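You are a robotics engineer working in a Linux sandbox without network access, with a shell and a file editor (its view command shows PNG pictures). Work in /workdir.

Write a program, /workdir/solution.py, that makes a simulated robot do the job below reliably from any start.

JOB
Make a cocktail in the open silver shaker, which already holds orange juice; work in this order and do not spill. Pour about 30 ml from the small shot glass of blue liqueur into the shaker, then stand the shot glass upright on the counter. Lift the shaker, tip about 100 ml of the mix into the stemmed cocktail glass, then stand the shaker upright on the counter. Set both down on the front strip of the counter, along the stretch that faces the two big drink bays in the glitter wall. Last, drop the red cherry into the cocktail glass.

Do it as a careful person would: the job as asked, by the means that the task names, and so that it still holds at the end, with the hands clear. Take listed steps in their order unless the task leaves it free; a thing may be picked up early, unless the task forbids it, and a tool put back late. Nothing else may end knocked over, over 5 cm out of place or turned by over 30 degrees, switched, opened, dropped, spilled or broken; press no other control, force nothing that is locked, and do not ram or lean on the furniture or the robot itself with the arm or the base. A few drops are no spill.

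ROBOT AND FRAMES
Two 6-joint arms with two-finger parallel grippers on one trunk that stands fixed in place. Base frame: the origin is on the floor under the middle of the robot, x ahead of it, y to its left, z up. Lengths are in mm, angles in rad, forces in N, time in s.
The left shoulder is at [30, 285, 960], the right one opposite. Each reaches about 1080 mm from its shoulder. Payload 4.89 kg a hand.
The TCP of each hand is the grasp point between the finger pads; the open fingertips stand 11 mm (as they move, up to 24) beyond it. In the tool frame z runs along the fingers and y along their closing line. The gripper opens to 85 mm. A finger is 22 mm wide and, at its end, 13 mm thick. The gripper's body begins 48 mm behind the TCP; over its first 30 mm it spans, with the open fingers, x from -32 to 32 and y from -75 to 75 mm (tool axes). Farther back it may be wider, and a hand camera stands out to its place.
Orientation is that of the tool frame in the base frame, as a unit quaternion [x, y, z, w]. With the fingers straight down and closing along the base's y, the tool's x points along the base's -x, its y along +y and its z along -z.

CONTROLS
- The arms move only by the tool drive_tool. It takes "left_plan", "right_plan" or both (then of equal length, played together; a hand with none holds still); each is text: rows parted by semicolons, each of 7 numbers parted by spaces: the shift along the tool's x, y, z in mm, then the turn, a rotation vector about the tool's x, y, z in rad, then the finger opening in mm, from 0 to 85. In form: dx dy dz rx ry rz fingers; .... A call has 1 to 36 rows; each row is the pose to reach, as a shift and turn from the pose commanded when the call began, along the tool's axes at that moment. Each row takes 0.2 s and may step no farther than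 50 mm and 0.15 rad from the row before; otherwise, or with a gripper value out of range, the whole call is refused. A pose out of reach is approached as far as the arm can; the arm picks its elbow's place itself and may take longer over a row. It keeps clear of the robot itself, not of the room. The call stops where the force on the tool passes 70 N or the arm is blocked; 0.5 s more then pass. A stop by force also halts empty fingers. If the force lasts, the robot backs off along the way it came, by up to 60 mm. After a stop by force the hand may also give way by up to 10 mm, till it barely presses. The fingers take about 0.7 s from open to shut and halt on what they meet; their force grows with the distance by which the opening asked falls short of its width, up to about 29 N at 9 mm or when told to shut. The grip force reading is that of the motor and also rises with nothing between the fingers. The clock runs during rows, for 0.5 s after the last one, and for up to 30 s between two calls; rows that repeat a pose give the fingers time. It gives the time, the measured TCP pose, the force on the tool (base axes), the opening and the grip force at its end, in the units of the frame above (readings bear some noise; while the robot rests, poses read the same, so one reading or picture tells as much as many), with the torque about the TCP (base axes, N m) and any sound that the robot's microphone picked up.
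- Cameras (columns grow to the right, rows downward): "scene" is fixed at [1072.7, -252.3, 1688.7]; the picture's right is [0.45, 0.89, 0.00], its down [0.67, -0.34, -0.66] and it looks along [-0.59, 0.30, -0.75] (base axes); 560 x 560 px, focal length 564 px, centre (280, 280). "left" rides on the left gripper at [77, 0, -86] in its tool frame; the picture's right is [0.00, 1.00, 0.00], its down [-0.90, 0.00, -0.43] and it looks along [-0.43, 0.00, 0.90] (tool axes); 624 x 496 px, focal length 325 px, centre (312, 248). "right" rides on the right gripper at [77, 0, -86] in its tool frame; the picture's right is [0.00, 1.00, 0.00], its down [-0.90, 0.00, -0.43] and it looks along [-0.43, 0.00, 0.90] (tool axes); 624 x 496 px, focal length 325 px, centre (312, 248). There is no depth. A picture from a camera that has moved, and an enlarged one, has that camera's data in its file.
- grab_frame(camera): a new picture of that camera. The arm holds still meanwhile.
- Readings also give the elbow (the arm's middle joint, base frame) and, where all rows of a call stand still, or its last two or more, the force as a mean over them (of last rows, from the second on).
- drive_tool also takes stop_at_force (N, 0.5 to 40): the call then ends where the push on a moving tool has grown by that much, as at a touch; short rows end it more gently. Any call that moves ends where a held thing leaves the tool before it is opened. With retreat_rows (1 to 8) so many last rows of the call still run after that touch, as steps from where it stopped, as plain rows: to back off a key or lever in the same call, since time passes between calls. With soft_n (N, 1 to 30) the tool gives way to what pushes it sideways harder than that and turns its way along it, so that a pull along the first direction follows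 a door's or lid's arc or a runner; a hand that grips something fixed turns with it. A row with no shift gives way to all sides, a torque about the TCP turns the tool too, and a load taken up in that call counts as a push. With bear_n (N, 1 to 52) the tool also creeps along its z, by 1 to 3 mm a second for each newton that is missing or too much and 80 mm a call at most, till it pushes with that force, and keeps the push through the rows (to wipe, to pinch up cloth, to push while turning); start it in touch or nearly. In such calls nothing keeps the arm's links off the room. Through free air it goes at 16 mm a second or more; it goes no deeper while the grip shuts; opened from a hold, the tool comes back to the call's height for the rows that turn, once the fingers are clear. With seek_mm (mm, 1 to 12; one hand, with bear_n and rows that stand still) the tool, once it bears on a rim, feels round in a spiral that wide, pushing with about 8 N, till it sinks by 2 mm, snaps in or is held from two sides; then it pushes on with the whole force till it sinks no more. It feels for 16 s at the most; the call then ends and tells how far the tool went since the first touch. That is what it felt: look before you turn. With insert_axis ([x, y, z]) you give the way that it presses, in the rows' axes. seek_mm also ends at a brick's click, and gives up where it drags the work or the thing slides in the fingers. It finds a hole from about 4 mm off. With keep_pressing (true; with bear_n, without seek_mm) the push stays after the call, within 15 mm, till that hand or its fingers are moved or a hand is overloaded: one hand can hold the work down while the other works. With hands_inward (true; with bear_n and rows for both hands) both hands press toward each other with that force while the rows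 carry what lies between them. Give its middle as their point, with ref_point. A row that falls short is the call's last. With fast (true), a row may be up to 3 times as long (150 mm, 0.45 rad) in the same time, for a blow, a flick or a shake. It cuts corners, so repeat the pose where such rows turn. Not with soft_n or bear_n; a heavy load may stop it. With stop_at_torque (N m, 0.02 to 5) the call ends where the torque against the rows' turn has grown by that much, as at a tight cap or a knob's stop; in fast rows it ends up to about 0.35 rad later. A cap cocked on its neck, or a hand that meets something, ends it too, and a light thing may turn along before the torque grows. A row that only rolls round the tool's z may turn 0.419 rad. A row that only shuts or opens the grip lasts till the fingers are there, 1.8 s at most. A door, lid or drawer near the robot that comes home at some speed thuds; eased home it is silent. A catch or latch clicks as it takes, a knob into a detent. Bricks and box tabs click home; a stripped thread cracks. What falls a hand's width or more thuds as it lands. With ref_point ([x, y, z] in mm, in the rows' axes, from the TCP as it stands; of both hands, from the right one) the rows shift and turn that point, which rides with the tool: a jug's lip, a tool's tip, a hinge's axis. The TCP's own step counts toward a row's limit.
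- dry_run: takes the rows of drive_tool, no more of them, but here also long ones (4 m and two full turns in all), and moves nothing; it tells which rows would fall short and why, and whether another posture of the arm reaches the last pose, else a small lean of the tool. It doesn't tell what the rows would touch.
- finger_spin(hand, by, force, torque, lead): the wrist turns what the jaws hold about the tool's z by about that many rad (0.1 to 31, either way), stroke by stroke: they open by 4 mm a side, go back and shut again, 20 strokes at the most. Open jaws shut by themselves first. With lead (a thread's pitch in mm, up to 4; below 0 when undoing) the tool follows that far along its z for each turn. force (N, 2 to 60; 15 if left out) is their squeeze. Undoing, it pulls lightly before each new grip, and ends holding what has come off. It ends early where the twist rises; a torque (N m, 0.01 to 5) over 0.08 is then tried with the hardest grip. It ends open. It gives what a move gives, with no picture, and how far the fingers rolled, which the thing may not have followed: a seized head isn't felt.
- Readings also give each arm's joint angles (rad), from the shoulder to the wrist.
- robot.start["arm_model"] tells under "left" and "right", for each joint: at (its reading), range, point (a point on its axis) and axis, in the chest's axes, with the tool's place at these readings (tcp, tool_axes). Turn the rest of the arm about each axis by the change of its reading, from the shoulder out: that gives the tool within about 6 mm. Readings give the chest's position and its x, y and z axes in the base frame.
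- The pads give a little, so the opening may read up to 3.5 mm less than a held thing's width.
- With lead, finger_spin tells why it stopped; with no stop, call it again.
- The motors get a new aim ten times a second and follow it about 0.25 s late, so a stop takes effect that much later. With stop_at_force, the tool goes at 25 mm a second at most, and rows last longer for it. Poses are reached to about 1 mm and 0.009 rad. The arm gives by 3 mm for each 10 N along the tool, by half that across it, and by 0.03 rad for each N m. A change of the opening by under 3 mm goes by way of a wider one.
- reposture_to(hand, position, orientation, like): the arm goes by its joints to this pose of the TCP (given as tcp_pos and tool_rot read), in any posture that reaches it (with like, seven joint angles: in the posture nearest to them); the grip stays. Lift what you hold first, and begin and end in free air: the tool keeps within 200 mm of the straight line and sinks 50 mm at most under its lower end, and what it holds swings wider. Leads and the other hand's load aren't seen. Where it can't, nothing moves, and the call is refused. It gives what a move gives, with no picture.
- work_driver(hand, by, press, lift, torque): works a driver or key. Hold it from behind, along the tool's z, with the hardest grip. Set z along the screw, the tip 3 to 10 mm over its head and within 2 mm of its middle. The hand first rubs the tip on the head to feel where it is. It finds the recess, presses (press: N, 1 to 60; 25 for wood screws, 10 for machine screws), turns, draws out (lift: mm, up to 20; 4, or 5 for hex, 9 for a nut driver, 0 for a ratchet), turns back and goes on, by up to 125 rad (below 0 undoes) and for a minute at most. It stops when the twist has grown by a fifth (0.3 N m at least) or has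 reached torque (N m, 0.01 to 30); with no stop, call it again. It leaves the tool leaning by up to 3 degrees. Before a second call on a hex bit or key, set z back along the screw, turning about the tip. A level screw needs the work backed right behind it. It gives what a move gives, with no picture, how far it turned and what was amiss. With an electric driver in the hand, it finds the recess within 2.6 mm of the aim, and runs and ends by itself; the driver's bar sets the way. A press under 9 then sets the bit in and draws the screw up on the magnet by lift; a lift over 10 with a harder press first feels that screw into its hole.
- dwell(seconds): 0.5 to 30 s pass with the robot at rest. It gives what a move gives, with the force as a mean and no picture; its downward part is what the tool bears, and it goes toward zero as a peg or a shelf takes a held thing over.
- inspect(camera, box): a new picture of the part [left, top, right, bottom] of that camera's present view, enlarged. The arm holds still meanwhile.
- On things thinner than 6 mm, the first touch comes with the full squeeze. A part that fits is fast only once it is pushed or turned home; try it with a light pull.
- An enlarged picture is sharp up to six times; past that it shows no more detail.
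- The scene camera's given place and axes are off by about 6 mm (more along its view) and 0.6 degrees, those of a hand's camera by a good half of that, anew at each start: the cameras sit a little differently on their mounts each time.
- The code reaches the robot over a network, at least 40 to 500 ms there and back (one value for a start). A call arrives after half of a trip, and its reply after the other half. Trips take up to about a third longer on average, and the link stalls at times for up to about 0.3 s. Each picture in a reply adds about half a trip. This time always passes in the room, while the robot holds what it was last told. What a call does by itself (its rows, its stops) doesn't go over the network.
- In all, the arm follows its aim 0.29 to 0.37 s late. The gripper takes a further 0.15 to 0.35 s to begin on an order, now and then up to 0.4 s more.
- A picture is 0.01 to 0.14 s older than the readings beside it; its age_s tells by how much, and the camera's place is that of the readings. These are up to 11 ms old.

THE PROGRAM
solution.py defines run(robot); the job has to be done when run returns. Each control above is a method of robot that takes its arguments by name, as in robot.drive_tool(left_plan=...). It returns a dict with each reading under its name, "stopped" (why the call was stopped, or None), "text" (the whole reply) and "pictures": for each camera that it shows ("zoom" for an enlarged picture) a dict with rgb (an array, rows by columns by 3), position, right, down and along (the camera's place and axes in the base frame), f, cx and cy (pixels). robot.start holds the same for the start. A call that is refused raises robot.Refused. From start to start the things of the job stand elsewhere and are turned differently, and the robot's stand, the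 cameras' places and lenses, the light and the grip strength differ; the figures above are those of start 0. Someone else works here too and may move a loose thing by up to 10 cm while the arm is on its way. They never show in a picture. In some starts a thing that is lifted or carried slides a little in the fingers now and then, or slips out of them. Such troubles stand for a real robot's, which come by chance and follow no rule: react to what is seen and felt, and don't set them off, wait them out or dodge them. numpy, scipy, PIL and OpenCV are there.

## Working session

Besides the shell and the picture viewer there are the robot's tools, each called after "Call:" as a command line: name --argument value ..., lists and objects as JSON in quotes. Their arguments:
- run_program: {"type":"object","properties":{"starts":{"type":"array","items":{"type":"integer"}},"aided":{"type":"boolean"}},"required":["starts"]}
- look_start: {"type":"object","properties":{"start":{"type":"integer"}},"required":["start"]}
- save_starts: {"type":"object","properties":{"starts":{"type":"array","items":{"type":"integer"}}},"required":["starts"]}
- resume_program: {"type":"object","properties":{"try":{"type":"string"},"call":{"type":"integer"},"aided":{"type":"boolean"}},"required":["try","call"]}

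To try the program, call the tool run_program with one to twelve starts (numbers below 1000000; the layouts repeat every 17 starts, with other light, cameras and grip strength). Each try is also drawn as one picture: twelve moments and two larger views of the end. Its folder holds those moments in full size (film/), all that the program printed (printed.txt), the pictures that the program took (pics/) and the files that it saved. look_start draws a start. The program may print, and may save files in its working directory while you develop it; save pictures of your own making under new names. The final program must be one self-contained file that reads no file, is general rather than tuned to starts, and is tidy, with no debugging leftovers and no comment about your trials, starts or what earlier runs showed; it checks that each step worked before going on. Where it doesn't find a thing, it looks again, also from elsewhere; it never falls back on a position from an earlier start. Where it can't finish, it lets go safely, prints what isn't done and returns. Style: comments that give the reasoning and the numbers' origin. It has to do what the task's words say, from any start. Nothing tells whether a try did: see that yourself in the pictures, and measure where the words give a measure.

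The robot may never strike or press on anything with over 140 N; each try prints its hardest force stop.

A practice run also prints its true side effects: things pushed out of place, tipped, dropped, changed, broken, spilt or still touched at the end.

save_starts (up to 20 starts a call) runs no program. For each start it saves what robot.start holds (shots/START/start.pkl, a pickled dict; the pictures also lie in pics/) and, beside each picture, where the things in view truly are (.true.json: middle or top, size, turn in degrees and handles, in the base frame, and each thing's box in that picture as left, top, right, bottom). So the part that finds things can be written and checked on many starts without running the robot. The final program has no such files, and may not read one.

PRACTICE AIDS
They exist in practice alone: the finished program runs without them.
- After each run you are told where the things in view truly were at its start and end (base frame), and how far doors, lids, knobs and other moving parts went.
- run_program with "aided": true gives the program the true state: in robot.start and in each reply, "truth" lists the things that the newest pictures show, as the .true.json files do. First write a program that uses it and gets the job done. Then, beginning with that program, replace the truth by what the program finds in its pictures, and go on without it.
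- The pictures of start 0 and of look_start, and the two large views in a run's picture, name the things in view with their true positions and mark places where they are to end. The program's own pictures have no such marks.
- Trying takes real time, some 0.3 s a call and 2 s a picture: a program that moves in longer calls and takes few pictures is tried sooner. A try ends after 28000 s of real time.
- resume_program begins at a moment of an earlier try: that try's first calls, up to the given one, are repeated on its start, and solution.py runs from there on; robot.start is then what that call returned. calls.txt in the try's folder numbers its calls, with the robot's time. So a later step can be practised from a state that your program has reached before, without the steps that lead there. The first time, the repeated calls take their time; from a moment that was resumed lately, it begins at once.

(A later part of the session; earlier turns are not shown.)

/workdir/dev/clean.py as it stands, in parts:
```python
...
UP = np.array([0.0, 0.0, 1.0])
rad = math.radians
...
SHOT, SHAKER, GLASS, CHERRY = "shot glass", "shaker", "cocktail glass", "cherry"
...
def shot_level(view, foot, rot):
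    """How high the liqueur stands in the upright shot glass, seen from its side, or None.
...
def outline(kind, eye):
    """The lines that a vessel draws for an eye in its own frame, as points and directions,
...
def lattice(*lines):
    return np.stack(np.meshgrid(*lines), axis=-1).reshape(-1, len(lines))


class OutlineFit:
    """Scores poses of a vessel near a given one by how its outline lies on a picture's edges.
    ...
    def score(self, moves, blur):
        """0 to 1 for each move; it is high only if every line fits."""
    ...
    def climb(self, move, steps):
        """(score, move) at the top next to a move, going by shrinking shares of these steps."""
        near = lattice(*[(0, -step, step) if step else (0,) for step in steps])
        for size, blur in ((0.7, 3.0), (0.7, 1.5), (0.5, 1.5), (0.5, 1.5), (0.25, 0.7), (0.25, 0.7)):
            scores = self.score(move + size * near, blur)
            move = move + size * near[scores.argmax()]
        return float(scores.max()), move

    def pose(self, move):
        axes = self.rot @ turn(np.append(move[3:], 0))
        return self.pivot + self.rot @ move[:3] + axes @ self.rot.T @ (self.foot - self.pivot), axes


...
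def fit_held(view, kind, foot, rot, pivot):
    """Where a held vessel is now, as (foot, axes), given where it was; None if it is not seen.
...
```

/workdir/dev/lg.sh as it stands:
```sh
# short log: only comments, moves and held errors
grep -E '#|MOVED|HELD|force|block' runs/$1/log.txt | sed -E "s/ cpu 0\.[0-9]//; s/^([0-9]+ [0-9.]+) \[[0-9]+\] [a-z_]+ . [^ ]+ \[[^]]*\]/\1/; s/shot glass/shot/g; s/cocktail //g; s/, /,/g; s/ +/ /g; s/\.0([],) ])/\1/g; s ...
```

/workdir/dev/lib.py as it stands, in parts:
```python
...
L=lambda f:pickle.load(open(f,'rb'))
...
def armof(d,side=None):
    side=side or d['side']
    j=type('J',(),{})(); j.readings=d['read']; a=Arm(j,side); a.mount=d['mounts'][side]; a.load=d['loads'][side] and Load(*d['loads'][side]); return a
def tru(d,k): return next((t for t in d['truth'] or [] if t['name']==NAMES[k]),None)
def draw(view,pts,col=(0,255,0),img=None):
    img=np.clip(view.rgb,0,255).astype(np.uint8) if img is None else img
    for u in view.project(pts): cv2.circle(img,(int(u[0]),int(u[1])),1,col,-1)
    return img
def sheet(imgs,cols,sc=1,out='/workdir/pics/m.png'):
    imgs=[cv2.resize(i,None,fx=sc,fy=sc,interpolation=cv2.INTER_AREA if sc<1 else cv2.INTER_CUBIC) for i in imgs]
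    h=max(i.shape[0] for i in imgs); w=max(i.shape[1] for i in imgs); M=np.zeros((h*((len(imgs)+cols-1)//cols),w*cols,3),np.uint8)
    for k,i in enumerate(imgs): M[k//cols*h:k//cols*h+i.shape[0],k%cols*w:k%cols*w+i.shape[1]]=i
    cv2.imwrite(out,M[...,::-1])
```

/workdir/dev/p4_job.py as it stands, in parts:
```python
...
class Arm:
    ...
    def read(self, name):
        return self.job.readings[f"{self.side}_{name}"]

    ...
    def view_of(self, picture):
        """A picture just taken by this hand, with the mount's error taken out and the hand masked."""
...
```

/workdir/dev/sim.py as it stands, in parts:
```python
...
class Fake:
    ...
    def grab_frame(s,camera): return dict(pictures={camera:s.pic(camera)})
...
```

```bash
cd /workdir && for r in 016_start107 016_start105 016_start116; do echo == $r; sh dev/lg.sh $r 170; done
```

```text
== 016_start107
survey (572,[-425,985],4,[[641,120],[712,-16],[642,-365],[774,-284]]) cpu 3.0|best_grasp (shot,left,[641,120,853],[0.48,-0.13,-0.87],20)|spot (shot,True,[641.1,118.8])|sight (shot,[-0.5,-0.7])|sight (shot,[-0.5,-0.5])|shot_ml 41.5|spot (shaker,True,[711.8,-17.6])|sight (shaker,[-0.5,-0.6])|tip 61.6|tip 0.0|shot_ml 14.3|33 73.5 48 touch row 17|spot (shot,True,[711.7,225.7])|best_grasp (shaker,left,[712,-18,912],[0.91,-0.41,0],20)|spot (shaker,True,[710.9,-18.6])|sight (shaker,[-1.6,1.2])|plan_drink ([-46,-90],0)|spot (glass,True,[642.5,-365.4])|tip 55.0|look (True,15.8)|read_glass 0.0|tip 55.0|tip 0.0|read_glass 0.0|look (True,53.8) cpu 1.3|67 148.5 76.5 touch row 12|best_grasp (shaker,left,[732,-49,912],[0.9,-0.43,0],20)|spot (shaker,False,[706.7,-44.6])|best_grasp (shaker,left,[707,-45,912],[0.9,-0.44,0],20)|spot (shaker,True,[706.4,-44.8])|sight (shaker,[-1.6,0.8])|plan_drink ([-46,-90],0)|spot (glass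,True,[642.7,-365.5])|tip 55.0|look (True,14.3)|read_glass 0.0|tip 55.0|tip 0.0|read_glass 0.0|97 209.6 76.6 touch row 3|
== 016_start105
survey (568,[-375,1035],4,[[624,300],[895,147],[693,-219],[831,-209]]) cpu 4.0|best_grasp (shot,left,[624,300,853],[0.5,0.01,-0.87],20)|spot (shot,True,[624.5,300.4])|sight (shot,[2.1,0.1])|sight (shot,[3.2,-0])|shot_ml 42.5|spot (shaker,True,[901.2,143.6])|sight (shaker,[0.6,1.7])|tip 60.3|tip 0.0|shot_ml 11.3 cpu 1.1|34 77 47.2 touch row 18|spot (shot,True,[688.4,50.3])|best_grasp (shaker,left,[901,144,912],[0.99,-0.16,0],20)|spot (shaker,True,[901.8,147.1])|sight (shaker,[0.3,-0.1])|plan_drink ([-37,-90],0)|spot (glass,True,[694,-219.5])|look (True,40.4) cpu 1.1|look (True,39.6) cpu 1.1|57 133.6 77.8 touch row 19|best_grasp (shaker,left,[796,90,912],[0.58,-0.81,0],15.1) cpu 1.0|spot (shaker,True,[797,92])|sight (shaker,[-0.5,1.6])|plan_drink ([-37,-90],0)|spot (glass,True,[694.2,-219.3])|tip 55.0|read_glass 0.0|tip 62.0|read_glass 0.0|tip 67.1|read_glass 0.0|tip 71.5|read_glass 0.0|tip 76.0|read_glass 37.6|tip 79.7|read_glass 90.9|tip 79.9|read_glass 92.4|tip 80.1|read_glass 98.4|tip 55.0|tip 0.0|read_glass 98.4|105 229.6 73.4 touch row 17|spot (shaker,True,[787.6,124.5])|best_grasp (cherry,right,[828,-211,848],[0.17,0.12,-0.98],3.2)|spot (cherry,True,[831.9,-210.4])|sight (cherry,[-0.2,-0.6])|sight (cherry,[0.4,-0.1])|spot (glass,True,[694.8,-219.4])|sight (glass,[-0.1,0.1])|spot (glass,True,[695.4,-218.9])|
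== 016_start116
survey (618,[-445,965],3,[[773,292],[830,17],[760,-180],[698,-294]]) cpu 3.7|best_grasp (shot,left,[773,292,853],[0.5,0,-0.87],20) cpu 1.0|spot (shot,True,[772.9,294.8])|sight (shot,[0.2,0.5])|sight (shot,[0.3,0.3])|shot_ml 43.2|spot (shaker,True,[829.8,16.7])|sight (shaker,[-0.4,-0.2])|tip 59.4|tip 0.0|shot_ml 3.8 cpu 1.0|33 81.4 48.8 touch row 17|spot (shot,False,[709.5,218.5])|best_grasp (shaker,left,[830,17,912],[0.95,-0.32,0],20)|spot (shaker,True,[829.3,16.6])|sight (shaker,[-2.4,0.2])|plan_drink ([-32,-90],0)|spot (glass,True,[760.3,-179.5])|tip 55.0|read_glass 0.0|tip 62.0|read_glass 0.0|tip 67.1|read_glass 0.0|tip 71.5|read_glass 0.0|tip 76.0|read_glass 47.0|tip 79.0|read_glass 83.5|tip 79.3|read_glass 90.9|tip 79.5|read_glass 96.9|tip 55.0|tip 0.0|read_glass 103.1|83 192.6 72.8 touch row 17|spot (shaker,True,[877.1,24.1])|best_grasp (cherry,right,[698,-294,846],[0,0,-1],20)|spot (cherry,True,[695.7,-293.2])|sight (cherry,[-0.1,0])|sight (cherry,[-0.8,-0.1])|spot (glass,True,[758.6,-179.5])|sight (glass,[-2.2,-0.2])|spot (glass,True,[758.5,-179.5])|
```

View /workdir/runs/016_start105/film.png

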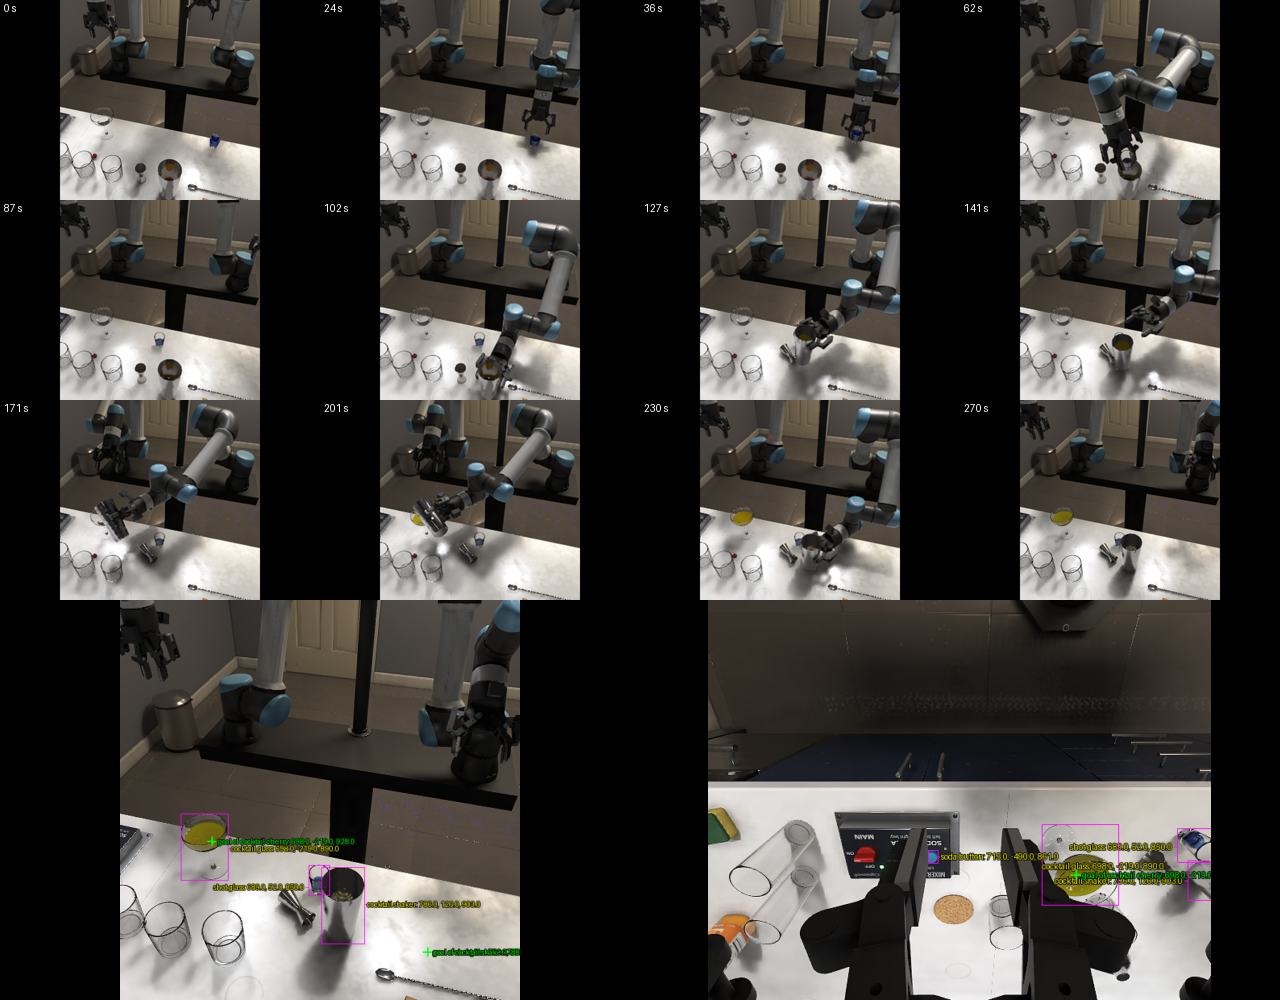

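```bash
cd /workdir && sed -n '52,125p' runs/016_start107/log.txt | sed -E 's/\[[0-9]+\] //; s/\/(new|travel|follow)//g; s/\.0([],])/\1/g' | cut -c1-130
```

```text
39 89.9 drive l take/go [648, 10, 1004] 84.7   
40 89.9 grab_ l take/look [648, 10, 1004] 84.7   
   # spot ('shaker', True, [710.9, -18.6]) cpu 0.0
41 91.9 drive l take/close_in/straight [658, 5, 955] 84.7   
42 91.9 grab_ l take/close_in/still_there/look [658, 5, 955] 84.7   
   # sight ('shaker', [-1.6, 1.2]) cpu 0.0
43 96.5 drive l take/close_in/feel [711, -18, 912] 84.7   
44 98.7 drive l take/fingers [711, -18, 912] 73.7   
45 100.6 drive l take/straight [711, -18, 952] 73.7   
46 100.6 grab_ l take/look [711, -18, 952] 73.7   
   # plan_drink ([-46, -90], 0.0) cpu 0.2
47 104.8 drive r pour_drink/over_glass/go [505, -383, 1116] 85.0   
48 104.8 inspe r pour_drink/over_glass/view_glass/look_closely [505, -383, 1116] 85.0   
   # spot ('cocktail glass', True, [642.5, -365.4]) cpu 0.0
49 109.8 drive l pour_drink/over_glass/go [704, -306, 1076] 79.0   
50 111.1 drive r pour_drink/over_glass/go [505, -382, 1115] 85.0   
51 111.1 grab_ l pour_drink/over_glass/look [704, -306, 1076] 79.0   
52 116.3 drive l pour_drink/tip [719, -290, 1012] 78.8   
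   # tip 55.0 cpu 0.0
53 116.3 grab_ l pour_drink/look [719, -290, 1012] 78.8   
   # look (True, 15.8) cpu 0.8
54 116.3 inspe r pour_drink/read_glass/view_glass/look_closely [505, -382, 1115] 85.0   
   # read_glass 0.0 cpu 0.1
55 119.1 drive l pour_drink/tip/straight [733, -294, 1008] 78.8   
56 121.1 drive l pour_drink/tip [734, -295, 1008] 78.8   
   # tip 55.0 cpu 0.0
57 125.2 drive l pour_drink/tip [714, -314, 1069] 78.8   
   # tip 0.0 cpu 0.0
58 125.2 inspe r pour_drink/read_glass/view_glass/look_closely [505, -382, 1115] 85.0   
   # read_glass 0.0 cpu 0.1
59 128.2 drive r take/stand/park [450, -430, 1210] 85.0   
60 133.6 drive l take/stand/go [682, -87, 960] 78.8   
61 137.1 drive l take/stand/go [683, -82, 944] 77.0   
62 137.1 grab_ l take/stand/look [683, -82, 944] 77.0   
   # look (True, 53.8) cpu 1.3
63 140.9 drive l take/stand/lower/straight [726, -112, 943] 76.5   
64 142.8 drive l take/stand/go [747, -62, 974] 76.5   
65 142.8 grab_ l take/stand/look [747, -62, 974] 76.5   
66 145.3 drive l take/stand/lower/straight [748, -62, 974] 76.5   
67 148.5 drive l take/stand/lower [748, -60, 944] 76.5 stopped in row 12 (left hand): the force on the tool changed by as much as 
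68 150.8 drive l take/stand/lower/fingers [748, -60, 944] 85.1   
69 152.4 drive l take/stand/lower/straight [748, -61, 912] 85.1   
70 155.6 drive l take/stand/lower/straight [703, -11, 1051] 85.1   
   # best_grasp ('shaker', 'left', [732, -49, 912], [0.9, -0.43, 0], 20.0) cpu 0.3
71 158.2 drive l take/go [669, -18, 1005] 85.1   
72 158.2 grab_ l take/look [669, -18, 1005] 85.1   
   # spot ('shaker', False, [706.7, -44.6]) cpu 0.0
   # best_grasp ('shaker', 'left', [707, -45, 912], [0.9, -0.44, 0], 20.0) cpu 0.2
73 160.0 drive l take/go [644, -14, 1005] 85.1   
74 160.0 grab_ l take/look [644, -14, 1005] 85.1   
   # spot ('shaker', True, [706.4, -44.8]) cpu 0.0
75 162.0 drive l take/close_in/straight [655, -20, 955] 85.1   
76 162.0 grab_ l take/close_in/still_there/look [655, -20, 955] 85.1   
   # sight ('shaker', [-1.6, 0.8]) cpu 0.1
77 166.6 drive l take/close_in/feel [706, -45, 912] 85.1   
78 168.8 drive l take/fingers [707, -44, 912] 74.6   
79 170.7 drive l take/straight [707, -45, 952] 74.6   
80 170.7 grab_ l take/look [707, -45, 952] 74.6   
   # plan_drink ([-46, -90], 0.0) cpu 0.1
81 175.1 drive r pour_drink/over_glass/go [505, -382, 1116] 85.0   
82 175.1 inspe r pour_drink/over_glass/view_glass/look_closely [505, -382, 1116] 85.0   
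   # spot ('cocktail glass', True, [642.7, -365.5]) cpu 0.1
83 179.7 drive l pour_drink/over_glass/go [706, -306, 1076] 80.5   
84 179.7 grab_ l pour_drink/over_glass/look [706, -306, 1076] 80.5   
85 185.0 drive l pour_drink/tip [720, -291, 1012] 80.5   
   # tip 55.0 cpu 0.0
86 185.0 grab_ l pour_drink/look [720, -291, 1012] 80.5   
   # look (True, 14.3) cpu 0.9
87 185.0 inspe r pour_drink/read_glass/view_glass/look_closely [505, -383, 1116] 85.0   
   # read_glass 0.0 cpu 0.1
88 187.8 drive l pour_drink/tip/straight [732, -290, 1008] 80.5   
89 189.9 drive l pour_drink/tip [732, -290, 1008] 80.5   
   # tip 55.0 cpu 0.0
90 193.9 drive l pour_drink/tip [711, -309, 1067] 79.9   
```

View /workdir/runs/016_start107/film.png

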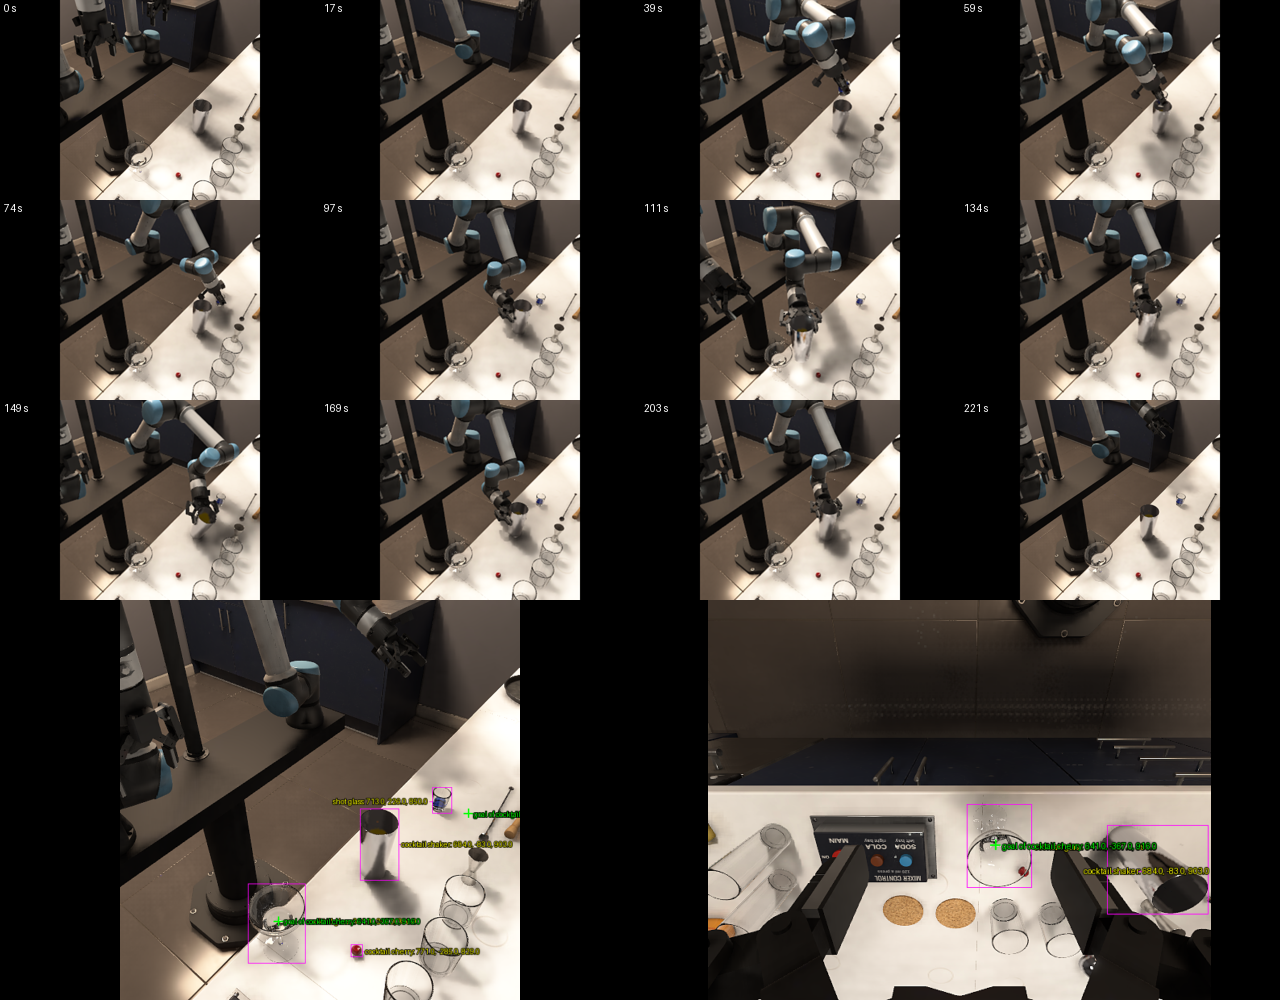

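```bash
cd /workdir && cat > dev/t_w.py <<'E'
import re,glob,sys
for f in sorted(glob.glob('/workdir/runs/01[1-9]_*/log.txt')+glob.glob('/workdir/runs/0[2-9]*/log.txt')):
    if len(sys.argv)>1 and not any(a in f for a in sys.argv[1:]): continue
    last={}; out=[]
    for l in open(f):
        m=re.match(r'(\d+) ([\d.]+) \[\d+\] (\w+) (.) (\S+) \[(.*?)\] ([\d.]+)',l)
        if not m:
            if out and l.startswith('   # look') and '>' in out[-1]: out[-1]+=' look'+l.split('look')[1].split('cpu')[0].strip()[-7:]
            continue
        s,w,who=m[4],float(m[7]),m[5]
        if 'fingers' in who: last[s]=w if 30<w<83 and 'take/fingers' in who else None; continue
        if last.get(s) and abs(w-last[s])>0.55: out.append(f"{m[1]}:{'/'.join(x for x in who.split('/') if x not in('new','travel','follow','straight'))[-16:]} {last[s]}>{w}")
        if last.get(s): last[s]=w
    if out: print(f.split('/')[-2],'; '.join(out)[:420])
E
python3 dev/t_w.py
```

```text
011_start0 73:stand/go 74.4>73.8 look], 0.0)
011_start4 30:pour_shot/tip 48.9>48.2 look], 0.0) look], 0.0) look], 0.0) look], 0.0) look], 0.0) look], 0.0) look], 0.0)
011_start6 62:k/over_glass/tip 73.6>72.8 look], 4.5); 65:k/over_glass/tip 72.8>71.8 look], 7.8) look], 7.8) look], 7.8) look], 7.8); 111:wind_up/stand/go 71.8>67.4
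012_start1 41:pour_shot/tip 47.1>47.8; 72:pour_drink/tip 74.0>73.3; 94:pour_drink/tip 73.1>72.1 look], 6.4)
012_start6 103:take 74.3>77.1 look, 35.5)
013_start3 61:take 73.2>76.0 look, 24.3); 74:take 73.1>77.6 look, 42.4); 98:pour_drink/tip 72.6>71.9 look], 8.0) look], 6.4)
013_start7 95:stand/go 74.9>74.3
014_start11 77:stand/go 74.3>73.7
014_start12 78:stand/go 74.0>73.2 look], 6.9)
014_start14 55:d_up/stand/lower 73.9>72.8
014_start8 43:take 74.5>78.5 look, 39.4); 66:pour_drink/tip 73.9>72.5 look], 6.1)
015_start16 31:t/over_shaker/go 47.1>47.7
015_start5 22:t/over_shaker/go 47.6>0.0
016_start103 46:take 74.2>77.1 look, 32.1); 59:take 73.3>76.9 look, 33.0); 61:take/lower 76.9>78.0 look, 10.0)
016_start105 22:t/over_shaker/go 48.3>47.2; 50:nk/over_glass/go 72.8>78.1 look, 40.4) look, 39.6); 77:pour_drink/tip 74.2>73.4
016_start107 49:nk/over_glass/go 73.7>79.0 look, 15.8); 61:take/stand/go 78.8>77.0 look, 53.8); 83:nk/over_glass/go 74.6>80.5 look, 14.3); 90:pour_drink/tip 80.5>79.9; 93:take/stand/go 79.9>78.4; 94:wind_up/stand/go 78.4>77.4; 97:d_up/stand/lower 77.4>76.6
016_start109 18:take 48.5>47.8; 21:t/over_shaker/go 47.8>47.1; 49:nk/over_glass/go 74.4>73.6
016_start111 51:nk/over_glass/go 74.5>73.4
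016_start116 45:take 74.7>73.9; 77:pour_drink/tip 73.9>72.8
```

```bash
cd /workdir && sed -n '23,50p' runs/016_start116/log.txt | sed -E 's/\[[0-9]+\] //; s/\/(new|travel|follow)//g; s/\.0([],])/\1/g' | cut -c1-110; cat > dev/t_show.py <<'E'
exec(open('/workdir/dev/lib.py').read())
imgs=[]
for a in sys.argv[1:]:
    run,n=a.split(':'); d=L(f'/workdir/runs/{run}/v{int(n):03d}.pkl'); arm=armof(d); v=arm.view_of(d['pic']); img=np.clip(v.rgb*1.15,0,255).astype(np.uint8)
    if arm.load:
        p,R=arm.measured; k=arm.load.kind; foot,rot=p+R@arm.load.offset,R@arm.load.rot
        ol=lambda foot,rot:foot+outline(k,rot.T@(v.position-foot))[0][::2]@rot.T
        draw(v,ol(foot,rot),(255,0,0),img); f=fit_held(v,k,foot,rot,p)
        if f:
            draw(v,ol(*f),(0,255,0),img); print(a,rot.T@(f[0]-foot),np.degrees(Rotation.from_matrix(rot.T@f[1]).as_rotvec()),k==SHOT and shot_level(v,*f))
        else: print(a,None)
    imgs.append(img)
sheet(imgs,2,float(os.environ.get('SC',.8)))
E
ls runs/016_start116/v0[23]*; python3 dev/t_show.py 016_start116:20 016_start116:29 016_start107:51 016_start107:62
```

```text
18 36.5 drive l take/straight [773, 296, 893] 48.8   
19 36.5 grab_ l take/look [773, 296, 893] 48.8   
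20 36.5 grab_ l pour_shot/shot_ml/look [773, 296, 893] 48.8   
   # shot_ml 43.2 cpu 0.8
21 44.3 drive l pour_shot/over_shaker/go [825, 7, 1084] 48.8   
22 44.3 grab_ l pour_shot/over_shaker/look [825, 7, 1084] 48.8   
   # spot ('shaker', True, [829.8, 16.7]) cpu 0.0
23 49.4 drive l pour_shot/over_shaker/feel [826, 8, 1025] 48.8   
24 49.4 grab_ l pour_shot/over_shaker/still_there/look [826, 8, 1025] 48.8   
   # sight ('shaker', [-0.4, -0.2]) cpu 0.0
25 58.9 drive l pour_shot/tip [819, -3, 1024] 48.8   
26 60.3 drive l pour_shot/tip [819, -2, 1025] 48.8   
   # tip 59.4 cpu 0.1
27 65.3 drive l pour_shot/tip [825, 7, 1024] 48.8   
   # tip 0.0 cpu 0.0
28 67.1 drive l pour_shot/straight [825, 7, 1065] 48.8   
29 67.1 grab_ l pour_shot/shot_ml/look [825, 7, 1065] 48.8   
   # shot_ml 3.8 cpu 1.0
30 74.2 drive l stand/go [719, 224, 897] 48.8   
31 74.2 grab_ l stand/look [719, 224, 897] 48.8   
32 77.2 drive l stand/lower/straight [719, 224, 898] 48.8   
33 81.4 drive l stand/lower [718, 226, 854] 48.8 stopped in row 17 (left hand): the force on the tool changed 
34 83.8 drive l stand/lower/fingers [718, 226, 854] 85.3   
35 85.8 drive l stand/lower/straight [688, 202, 919] 85.3   
36 85.8 grab_ l see_standing/look [688, 202, 919] 85.3   
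   # spot ('shot glass', False, [709.5, 218.5]) cpu 0.2
   # best_grasp ('shaker', 'left', [830, 17, 912], [0.95, -0.32, 0], 20.0) cpu 0.2
37 90.8 drive l take/posture/park [449, 428, 1209] 85.3   
runs/016_start116/v020.pkl
runs/016_start116/v022.pkl
runs/016_start116/v024.pkl
runs/016_start116/v029.pkl
runs/016_start116/v031.pkl
runs/016_start116/v036.pkl
016_start116:20 [ 1.1 -0.  -0.7] [ 0.5  0.  -0. ] 53.75
016_start116:29 [-0.1 -0.9  1.9] [ 0.5 -0.  -0. ] 18.5
016_start107:51 [-2.5 -2.4 -1.1] [-1.2 -0.   0. ] False
016_start107:62 [ 47.5   6.4 -24.9] [  4.4 -27.    0. ] False
```

View /workdir/pics/m.png

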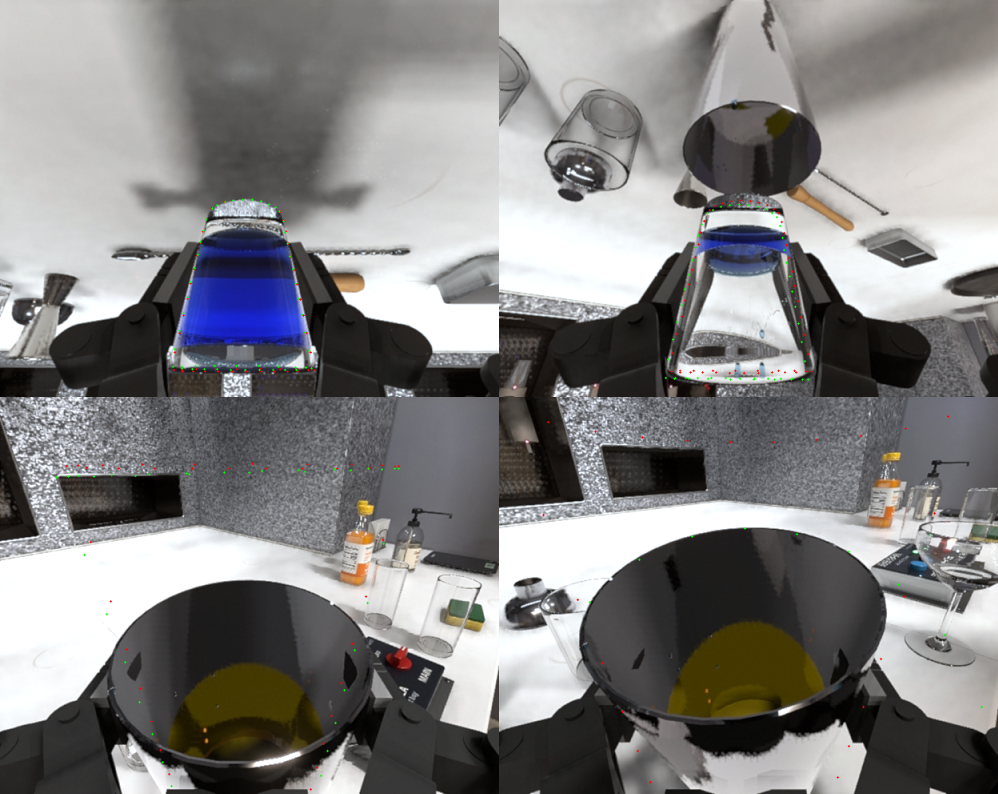

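```bash
cd /workdir && cat > dev/t_sc.py <<'E'
exec(open('/workdir/dev/lib.py').read())
imgs=[]
for a in sys.argv[1:]:
    run,n=a.split(':'); d=L(f'/workdir/runs/{run}/v{int(n):03d}.pkl'); arm=armof(d); v=arm.view_of(d['pic']); img=np.clip(v.rgb*1.15,0,255).astype(np.uint8)
    p,R=arm.measured; k=arm.load.kind; foot,rot=p+R@arm.load.offset,R@arm.load.rot
    fit=OutlineFit(v,k,foot,rot,p); res=[]
    for sw in range(-28,29,4):
        moves=lattice(np.arange(-12,13,2),[0],np.arange(-20,12,2),[0],[rad(sw)])
        s,m=fit.climb(moves[fit.score(moves,1.5).argmax()],(2,.6,2,rad(1.5),rad(2))); res.append((s,m))
    print(a,'stay %.2f'%fit.climb(np.zeros(5),(1.5,.6,1,rad(1),0))[0],' '.join('%d:%.2f'%(math.degrees(m[4]),s) for s,m in res)); s,m=max(res,key=lambda r:r[0]); print('   ',m[:3],np.degrees(m[3:]),k==SHOT and shot_level(v,*fit.pose(m)))
    f=fit.pose(m); draw(v,f[0]+outline(k,f[1].T@(v.position-f[0]))[0][::2]@f[1].T,(0,255,0),img)
    imgs.append(img[220:,190:440])
sheet(imgs,4,1.1)
E
python3 dev/t_sc.py 016_start116:22 016_start116:24 016_start116:29 016_start116:31
```

```text
016_start116:22 stay 0.82 -27:0.47 -22:0.51 -14:0.55 -13:0.55 -10:0.76 -10:0.76 0:0.83 0:0.83 1:0.83 7:0.80 7:0.80 16:0.71 15:0.71 18:0.59 29:0.58
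    [-3.5  0.   0.5] [0.4 0.9] 43.0
016_start116:24 stay 0.66 -24:0.46 -24:0.46 -17:0.56 -13:0.64 -13:0.64 -10:0.67 -2:0.56 0:0.73 5:0.64 10:0.73 10:0.73 10:0.72 18:0.66 18:0.66 24:0.52
    [-2.5  0.8 -1. ] [-1.2 10.1] 47.25
016_start116:29 stay 0.61 -22:0.50 -19:0.51 -16:0.53 -11:0.60 -12:0.60 -7:0.57 -3:0.51 0:0.68 0:0.68 10:0.72 7:0.70 16:0.63 17:0.62 18:0.62 26:0.51
    [-2.6  0.1 -1.4] [ 1.4 10.3] 21.0
016_start116:31 stay 0.61 -23:0.55 -21:0.56 -20:0.56 -15:0.53 -14:0.54 -4:0.53 -4:0.52 1:0.66 0:0.67 6:0.65 8:0.57 21:0.57 21:0.58 23:0.58 28:0.51
    [-8.8  0.6  2.4] [-0.5  0.7] 22.5
```

View /workdir/pics/m.png

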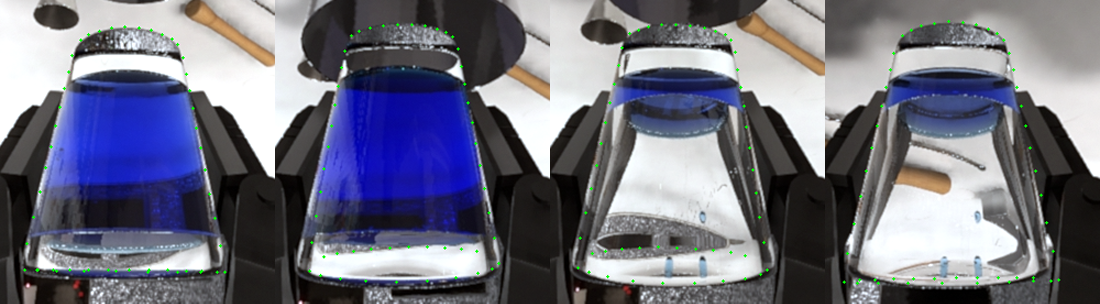

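```bash
cd /workdir && cat > solution.py <<'E'
import numpy as np
from scipy.spatial.transform import Rotation
def run(robot):
    r = robot.grab_frame(camera="left")
    p, R = np.array(r["left_tcp_pos"]), Rotation.from_quat(r["left_tool_rot"]).as_matrix()
    for t in r["truth"]:
        if t["name"] in ("shot glass",):
            print(t, (R.T @ (np.array(t["centre"]) - p)).round(1), R[:, 2].round(3))
E
```

```text
(no output)
```

Call:
resume_program --try "runs/016_start116" --call 20 --aided true

```text
start 116: the program crashed; ended at 38 s after 1 calls; force stops 0; side effects: shot glass is still touched; picture: runs/017_start116/film.png
truly, at the start (base frame, mm): shot glass middle [773.0, 295.0, 850.0], turned -13.0 degrees; cocktail shaker middle [830.0, 17.0, 903.0], turned -163.0 degrees; bar counter front top [830.0, 250.0, 820.0], turned -90.0 degrees; cocktail glass middle [760.0, -180.0, 890.0], turned -149.0 degrees; cocktail cherry middle [696.0, -294.0, 829.0], turned -176.0 degrees
truly, at the end (base frame, mm): shot glass middle [773.0, 296.0, 891.0], turned -13.0 degrees; cocktail shaker middle [830.0, 17.0, 903.0], turned -163.0 degrees; bar counter front top [830.0, 250.0, 820.0], turned -90.0 degrees; cocktail glass middle [760.0, -180.0, 890.0], turned -149.0 degrees; cocktail cherry middle [696.0, -294.0, 829.0], turned -176.0 degrees; bar spoon middle [905.0, 310.0, 824.0], turned -88.0 degrees; muddler middle [965.0, 330.0, 834.0], turned -93.0 degrees; top tool unit drawer middle [880.0, 178.0, 692.0], slid to 0.0 (shut 0.0, open 475.0); jigger middle [999.0, 65.0, 864.0], turned -90.0 degrees; second tool unit drawer middle [880.0, 178.0, 557.0], slid to 0.0 (shut 0.0, open 475.0); garnish dish middle [945.0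, 630.0, 835.0], turned -88.0 degrees; tumbler middle [1014.0, -50.0, 866.0], turned -90.0 degrees
truly, parts that move: top tool unit drawer slides from 0 (shut) to 475 (open) mm: 0 at the start, 0 to 0 on the way, 0 at the end; second tool unit drawer slides from 0 (shut) to 475 (open) mm: 0 at the start, 0 to 0 on the way, 0 at the end
Traceback (most recent call last):
  File "solution.py", line 5, in run
    p, R = np.array(r["left_tcp_pos"]), Rotation.from_quat(r["left_tool_rot"]).as_matrix()
                    ~^^^^^^^^^^^^^^^^
KeyError: 'left_tcp_pos'
```

Call:
resume_program --try "runs/016_start116" --call 29 --aided true

```text
start 116: the program crashed; ended at 67 s after 1 calls; force stops 0; side effects: shot glass is still touched; picture: runs/018_start116/film.png
truly, at the start (base frame, mm): shot glass middle [773.0, 295.0, 850.0], turned -13.0 degrees; cocktail shaker middle [830.0, 17.0, 903.0], turned -163.0 degrees; bar counter front top [830.0, 250.0, 820.0], turned -90.0 degrees; cocktail glass middle [760.0, -180.0, 890.0], turned -149.0 degrees; cocktail cherry middle [696.0, -294.0, 829.0], turned -176.0 degrees
truly, at the end (base frame, mm): shot glass middle [822.0, 4.0, 1063.0], turned 27.0 degrees; cocktail shaker middle [830.0, 17.0, 903.0], turned -163.0 degrees; bar counter front top [830.0, 250.0, 820.0], turned -90.0 degrees; cocktail glass middle [760.0, -180.0, 890.0], turned -149.0 degrees; cocktail cherry middle [696.0, -294.0, 829.0], turned -176.0 degrees; jigger middle [999.0, 65.0, 864.0], turned -90.0 degrees; tumbler middle [1014.0, -50.0, 866.0], turned -90.0 degrees; tumbler middle [1026.0, -170.0, 866.0], turned -90.0 degrees; bar spoon middle [905.0, 310.0, 824.0], turned -88.0 degrees; shaker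 lid middle [1150.0, -50.0, 848.0], turned -90.0 degrees; tumbler middle [1014.0, -290.0, 866.0], turned -90.0 degrees; top tool unit drawer middle [880.0, 178.0, 692.0], slid to 0.0 (shut 0.0, open 475.0); muddler middle [965.0, 330.0, 834.0], turned -93.0 degrees
truly, parts that move: top tool unit drawer slides from 0 (shut) to 475 (open) mm: 0 at the start, 0 to 0 on the way, 0 at the end; second tool unit drawer slides from 0 (shut) to 475 (open) mm: 0 at the start, 0 to 0 on the way, 0 at the end
Traceback (most recent call last):
  File "solution.py", line 5, in run
    p, R = np.array(r["left_tcp_pos"]), Rotation.from_quat(r["left_tool_rot"]).as_matrix()
                    ~^^^^^^^^^^^^^^^^
KeyError: 'left_tcp_pos'
```

```bash
cd /workdir && sed -i 's/r = robot.grab_frame(camera="left")/r = robot.dwell(seconds=0.5); r.update(robot.grab_frame(camera="left"))/; s/print(t, /print(p, t["centre"], t["tilt"], /' solution.py
```

```text
(no output)
```

Call:
resume_program --try "runs/016_start116" --call 29 --aided true

```text
start 116: the program ran to its end; ended at 68 s after 2 calls; force stops 0; side effects: shot glass is still touched; picture: runs/019_start116/film.png
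truly, at the start (base frame, mm): shot glass middle [773.0, 295.0, 850.0], turned -13.0 degrees; cocktail shaker middle [830.0, 17.0, 903.0], turned -163.0 degrees; bar counter front top [830.0, 250.0, 820.0], turned -90.0 degrees; cocktail glass middle [760.0, -180.0, 890.0], turned -149.0 degrees; cocktail cherry middle [696.0, -294.0, 829.0], turned -176.0 degrees
truly, at the end (base frame, mm): shot glass middle [822.0, 4.0, 1063.0], turned 27.0 degrees; cocktail shaker middle [830.0, 17.0, 903.0], turned -163.0 degrees; bar counter front top [830.0, 250.0, 820.0], turned -90.0 degrees; cocktail glass middle [760.0, -180.0, 890.0], turned -149.0 degrees; cocktail cherry middle [696.0, -294.0, 829.0], turned -176.0 degrees; jigger middle [999.0, 65.0, 864.0], turned -90.0 degrees; tumbler middle [1014.0, -50.0, 866.0], turned -90.0 degrees; tumbler middle [1026.0, -170.0, 866.0], turned -90.0 degrees; bar spoon middle [905.0, 310.0, 824.0], turned -88.0 degrees; shaker lid middle [1150.0, -50.0, 848.0], turned -90.0 degrees; tumbler middle [1014.0, -290.0, 866.0], turned -90.0 degrees; top tool unit drawer middle [880.0, 178.0, 692.0], slid to 0.0 (shut 0.0, open 475.0); muddler middle [965.0, 330.0, 834.0], turned -93.0 degrees
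truly, parts that move: top tool unit drawer slides from 0 (shut) to 475 (open) mm: 0 at the start, 0 to 0 on the way, 0 at the end
[ 825.     6.3 1065.2] [822.0, 4.0, 1063.0] 7 [4.4 0.2 0. ] [ 0.374  0.329 -0.867]
```

```bash
cd /workdir && cat > dev/t_sw.py <<'E'
exec(open('/workdir/dev/lib.py').read())
for run in sorted(glob.glob('/workdir/runs/01[2-6]_*')):
    out=[]; first=None
    for f in sorted(glob.glob(run+'/v*.pkl')):
        d=L(f); ld=d['loads'].get(d['side'])
        if not ld or ld[0]!=SHOT:
            if first is not None: break
            continue
        arm=armof(d); v=arm.view_of(d['pic']); p,R=arm.measured
        if first is None: load0=arm.load
        foot,rot=p+R@load0.offset,R@load0.rot
        if rot[2,2]<.95: continue
        fit=OutlineFit(v,SHOT,foot,rot,foot+56*rot[:,2])
        if first is None:
            s,first=fit.climb(np.zeros(5),(1.5,.6,1,rad(1),0)); out.append(f'{first[:3]}')
        sw=np.radians(np.arange(-20,21,1.)); moves=first+lattice([0],[0],[0],[0],sw)
        sc=fit.score(moves,1.5); k=sc.argmax(); s,m=fit.climb(moves[k],(.5,.3,.5,rad(.5),rad(1)))
        t=tru(d,SHOT); e=''
        if t:
            c=rot.T@(t['centre']-foot)-30*UP; e=f'(t{t["tilt"]} x{c[0]:.0f})'
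        out.append(f'{math.degrees(sw[k]):.0f}/{math.degrees(m[4]):.0f}:{s:.2f}{e}')
    print(run.split('/')[-1][:3]+run.split('start')[1],' '.join(out[:8]).replace('0.','.'))
E
python3 dev/t_sw.py
```

```text
0121 [.  .4 1.1] 0/0:.81(t1 x0) 0/-1:.82(t1 x0) 0/1:.83(t1 x1) 1/1:.86(t1 x1) -1/0:.81(t1 x0) -1/-1:.83(t1 x1)
0123 [-1.8  .1 -.4] 0/1:.82(t1 x-2) 0/1:.81(t1 x-2) 1/0:.81(t0 x-3) 0/0:.82(t0 x-2) -2/-2:.79(t2 x-1) -3/-2:.78(t2 x-1)
0126 [-2.8 -.8  .9] 0/-1:.85(t0 x-2) 0/-1:.85(t0 x-2) -1/-0:.72(t0 x-2) 0/0:.86(t0 x-2) -2/-3:.81(t2 x-2) -2/-3:.84(t2 x-2)
0129 [-2.8 -.3  .5] 0/-1:.84(t1 x-3) 0/-1:.84(t1 x-3) 0/0:.79(t1 x-2) 0/0:.82(t1 x-2) 0/0:.79(t0 x-2) -1/-0:.83(t1 x-3)
0133 [-.4  .  -.7] 0/0:.81(t1 x-1) 0/0:.81(t1 x-1) 0/-1:.79(t1 x-2) -1/-1:.82(t1 x-1) 0/-1:.79(t1 x-2) -2/-2:.48(t2 x-0)
0135 [-1.   .6  .2] 0/-0:.79(t0 x-1) 0/-0:.79(t0 x-1) 0/0:.83(t0 x-1) 0/0:.81(t0 x-1) 0/-0:.77(t0 x-1) -1/-2:.49(t0 x-1)
0137 [-2.5  .3 -.9] 0/0:.86(t0 x-3) 0/0:.85(t0 x-3) 0/-1:.78(t1 x-3) 0/-0:.85(t1 x-3) 0/-1:.79(t1 x-2) 1/1:.60(t1 x-2)
0139 [-1.4  .   .9] 0/-1:.83(t0 x-1) 0/-1:.82(t0 x-1) 0/0:.79(t0 x-1) 0/0:.84(t0 x-1) 0/0:.76(t1 x-2) 0/-1:.49(t0 x-1)
01410 [-3.3  .6  2.6] -2/-3:.81(t0 x-2) -2/-2:.81(t0 x-2) -2/-3:.82(t0 x-3) -3/-3:.83(t2 x-2) -2/-2:.82(t2 x-3) -3/-3:.80(t3 x-2)
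01411 [-1.7 -.3 -1.6] 1/1:.84(t1 x-3) 1/1:.84(t1 x-3) 1/1:.80(t1 x-3) 0/0:.85(t1 x-3) 1/0:.81(t0 x-3) 0/1:.81(t1 x-3)
01412 [.4 .  .4] 0/1:.85(t1 x-0) 0/1:.85(t0 x-0) 1/0:.83(t0 x0) 1/1:.86(t1 x1) 1/1:.79(t1 x1) 0/0:.84(t1 x0)
01413 [-2.1  .1  .7] 0/-1:.85(t0 x-1) 0/-1:.84(t0 x-1) 0/-0:.75(t0 x-1) 0/0:.87(t0 x-1) 0/-1:.79(t0 x-1) 0/-2:.82(t1 x-1)
01414 [ .8 -.3  1.1] 0/0:.83(t1 x0) 0/0:.83(t1 x0) 3/3:.81(t2 x-1) 6/8:.88(t5 x-1) 5/7:.82(t2 x-2) 5/6:.80(t3 x-2)
01415 [-4.  -.2  .6] 0/-0:.80(t0 x-3) 0/-0:.79(t0 x-4) 0/-0:.85(t1 x-4) 0/0:.84(t1 x-4) 0/-0:.83(t0 x-4) 0/-1:.80(t0 x-4)
0145 [-1.   .8  . ] 0/0:.79(t0 x-1) 0/-0:.80(t0 x-1) 0/0:.82(t0 x-1) 1/1:.80(t0 x-1) 0/-0:.78(t0 x-1) -1/-1:.78(t0 x-1)
0148 [-1.4  .4 -.4] 0/1:.80(t0 x-2) 0/1:.80(t0 x-2) 1/0:.80(t0 x-2) 1/1:.84(t0 x-2) 1/0:.80(t0 x-2) 4/1:.78(t0 x-3)
01510 [-1.1 -.1  1.2] -2/-3:.81(t1 x-1) -2/-3:.81(t1 x-1) -1/-2:.84(t1 x-1) -1/-2:.84(t1 x-1) -2/-2:.85(t1 x-0) -2/-2:.79(t1 x-1)
01515 [ .  -.5  .7] 0/-0:.78(t0 x0) 0/-0:.78(t0 x0) 0/-0:.85(t0 x-1) 0/-0:.85(t0 x-1) -1/-1:.83(t1 x0) 0/0:.82(t0 x-0)
01516 [-.4  .   .7] 0/0:.87(t1 x-1) 0/0:.87(t1 x-1) 0/-0:.81(t1 x-0) 0/0:.86(t0 x0) 1/-0:.79(t1 x-1) 0/-0:.82(t1 x-1)
0155 [.  1.  .5] 0/0:.80(t1 x1) 0/0:.80(t1 x1)
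016103 [-.3  .6 -.5] -1/-1:.81 0/-1:.81 -1/0:.78 1/0:.85 0/0:.80 0/0:.82
016105 [ 1.  -.3 -.2] 1/2:.82 1/2:.83 0/1:.83 1/1:.86 1/1:.81 0/-0:.78
016107 [ .7  .3 -.4] -1/-2:.79 -1/-2:.79 -1/-2:.80 -1/-2:.84 -1/-2:.75 -1/-2:.80
016109 [.3 .1 1.2] 0/0:.84 0/-0:.83 -3/-2:.81 -2/-1:.84 -4/-3:.82 -5/-4:.84
016111 [-2.1 -.3  .2] 0/-1:.81 0/-1:.81 0/0:.81 0/0:.84 0/0:.79 -3/-3:.80
016114 [.  .1 .2] 0/0:.84 0/0:.84 0/0:.80 1/0:.86 0/0:.74 0/0:.76
016116 [ 1.  -.6 -.4] 1/2:.83 1/2:.83 3/2:.76 11/10:.73 -7/-8:.58 9/9:.56
016117 [-.7  .6  . ] 0/0:.76 0/0:.74 0/-1:.84 0/-0:.85 2/-1:.79 -1/-2:.80
```

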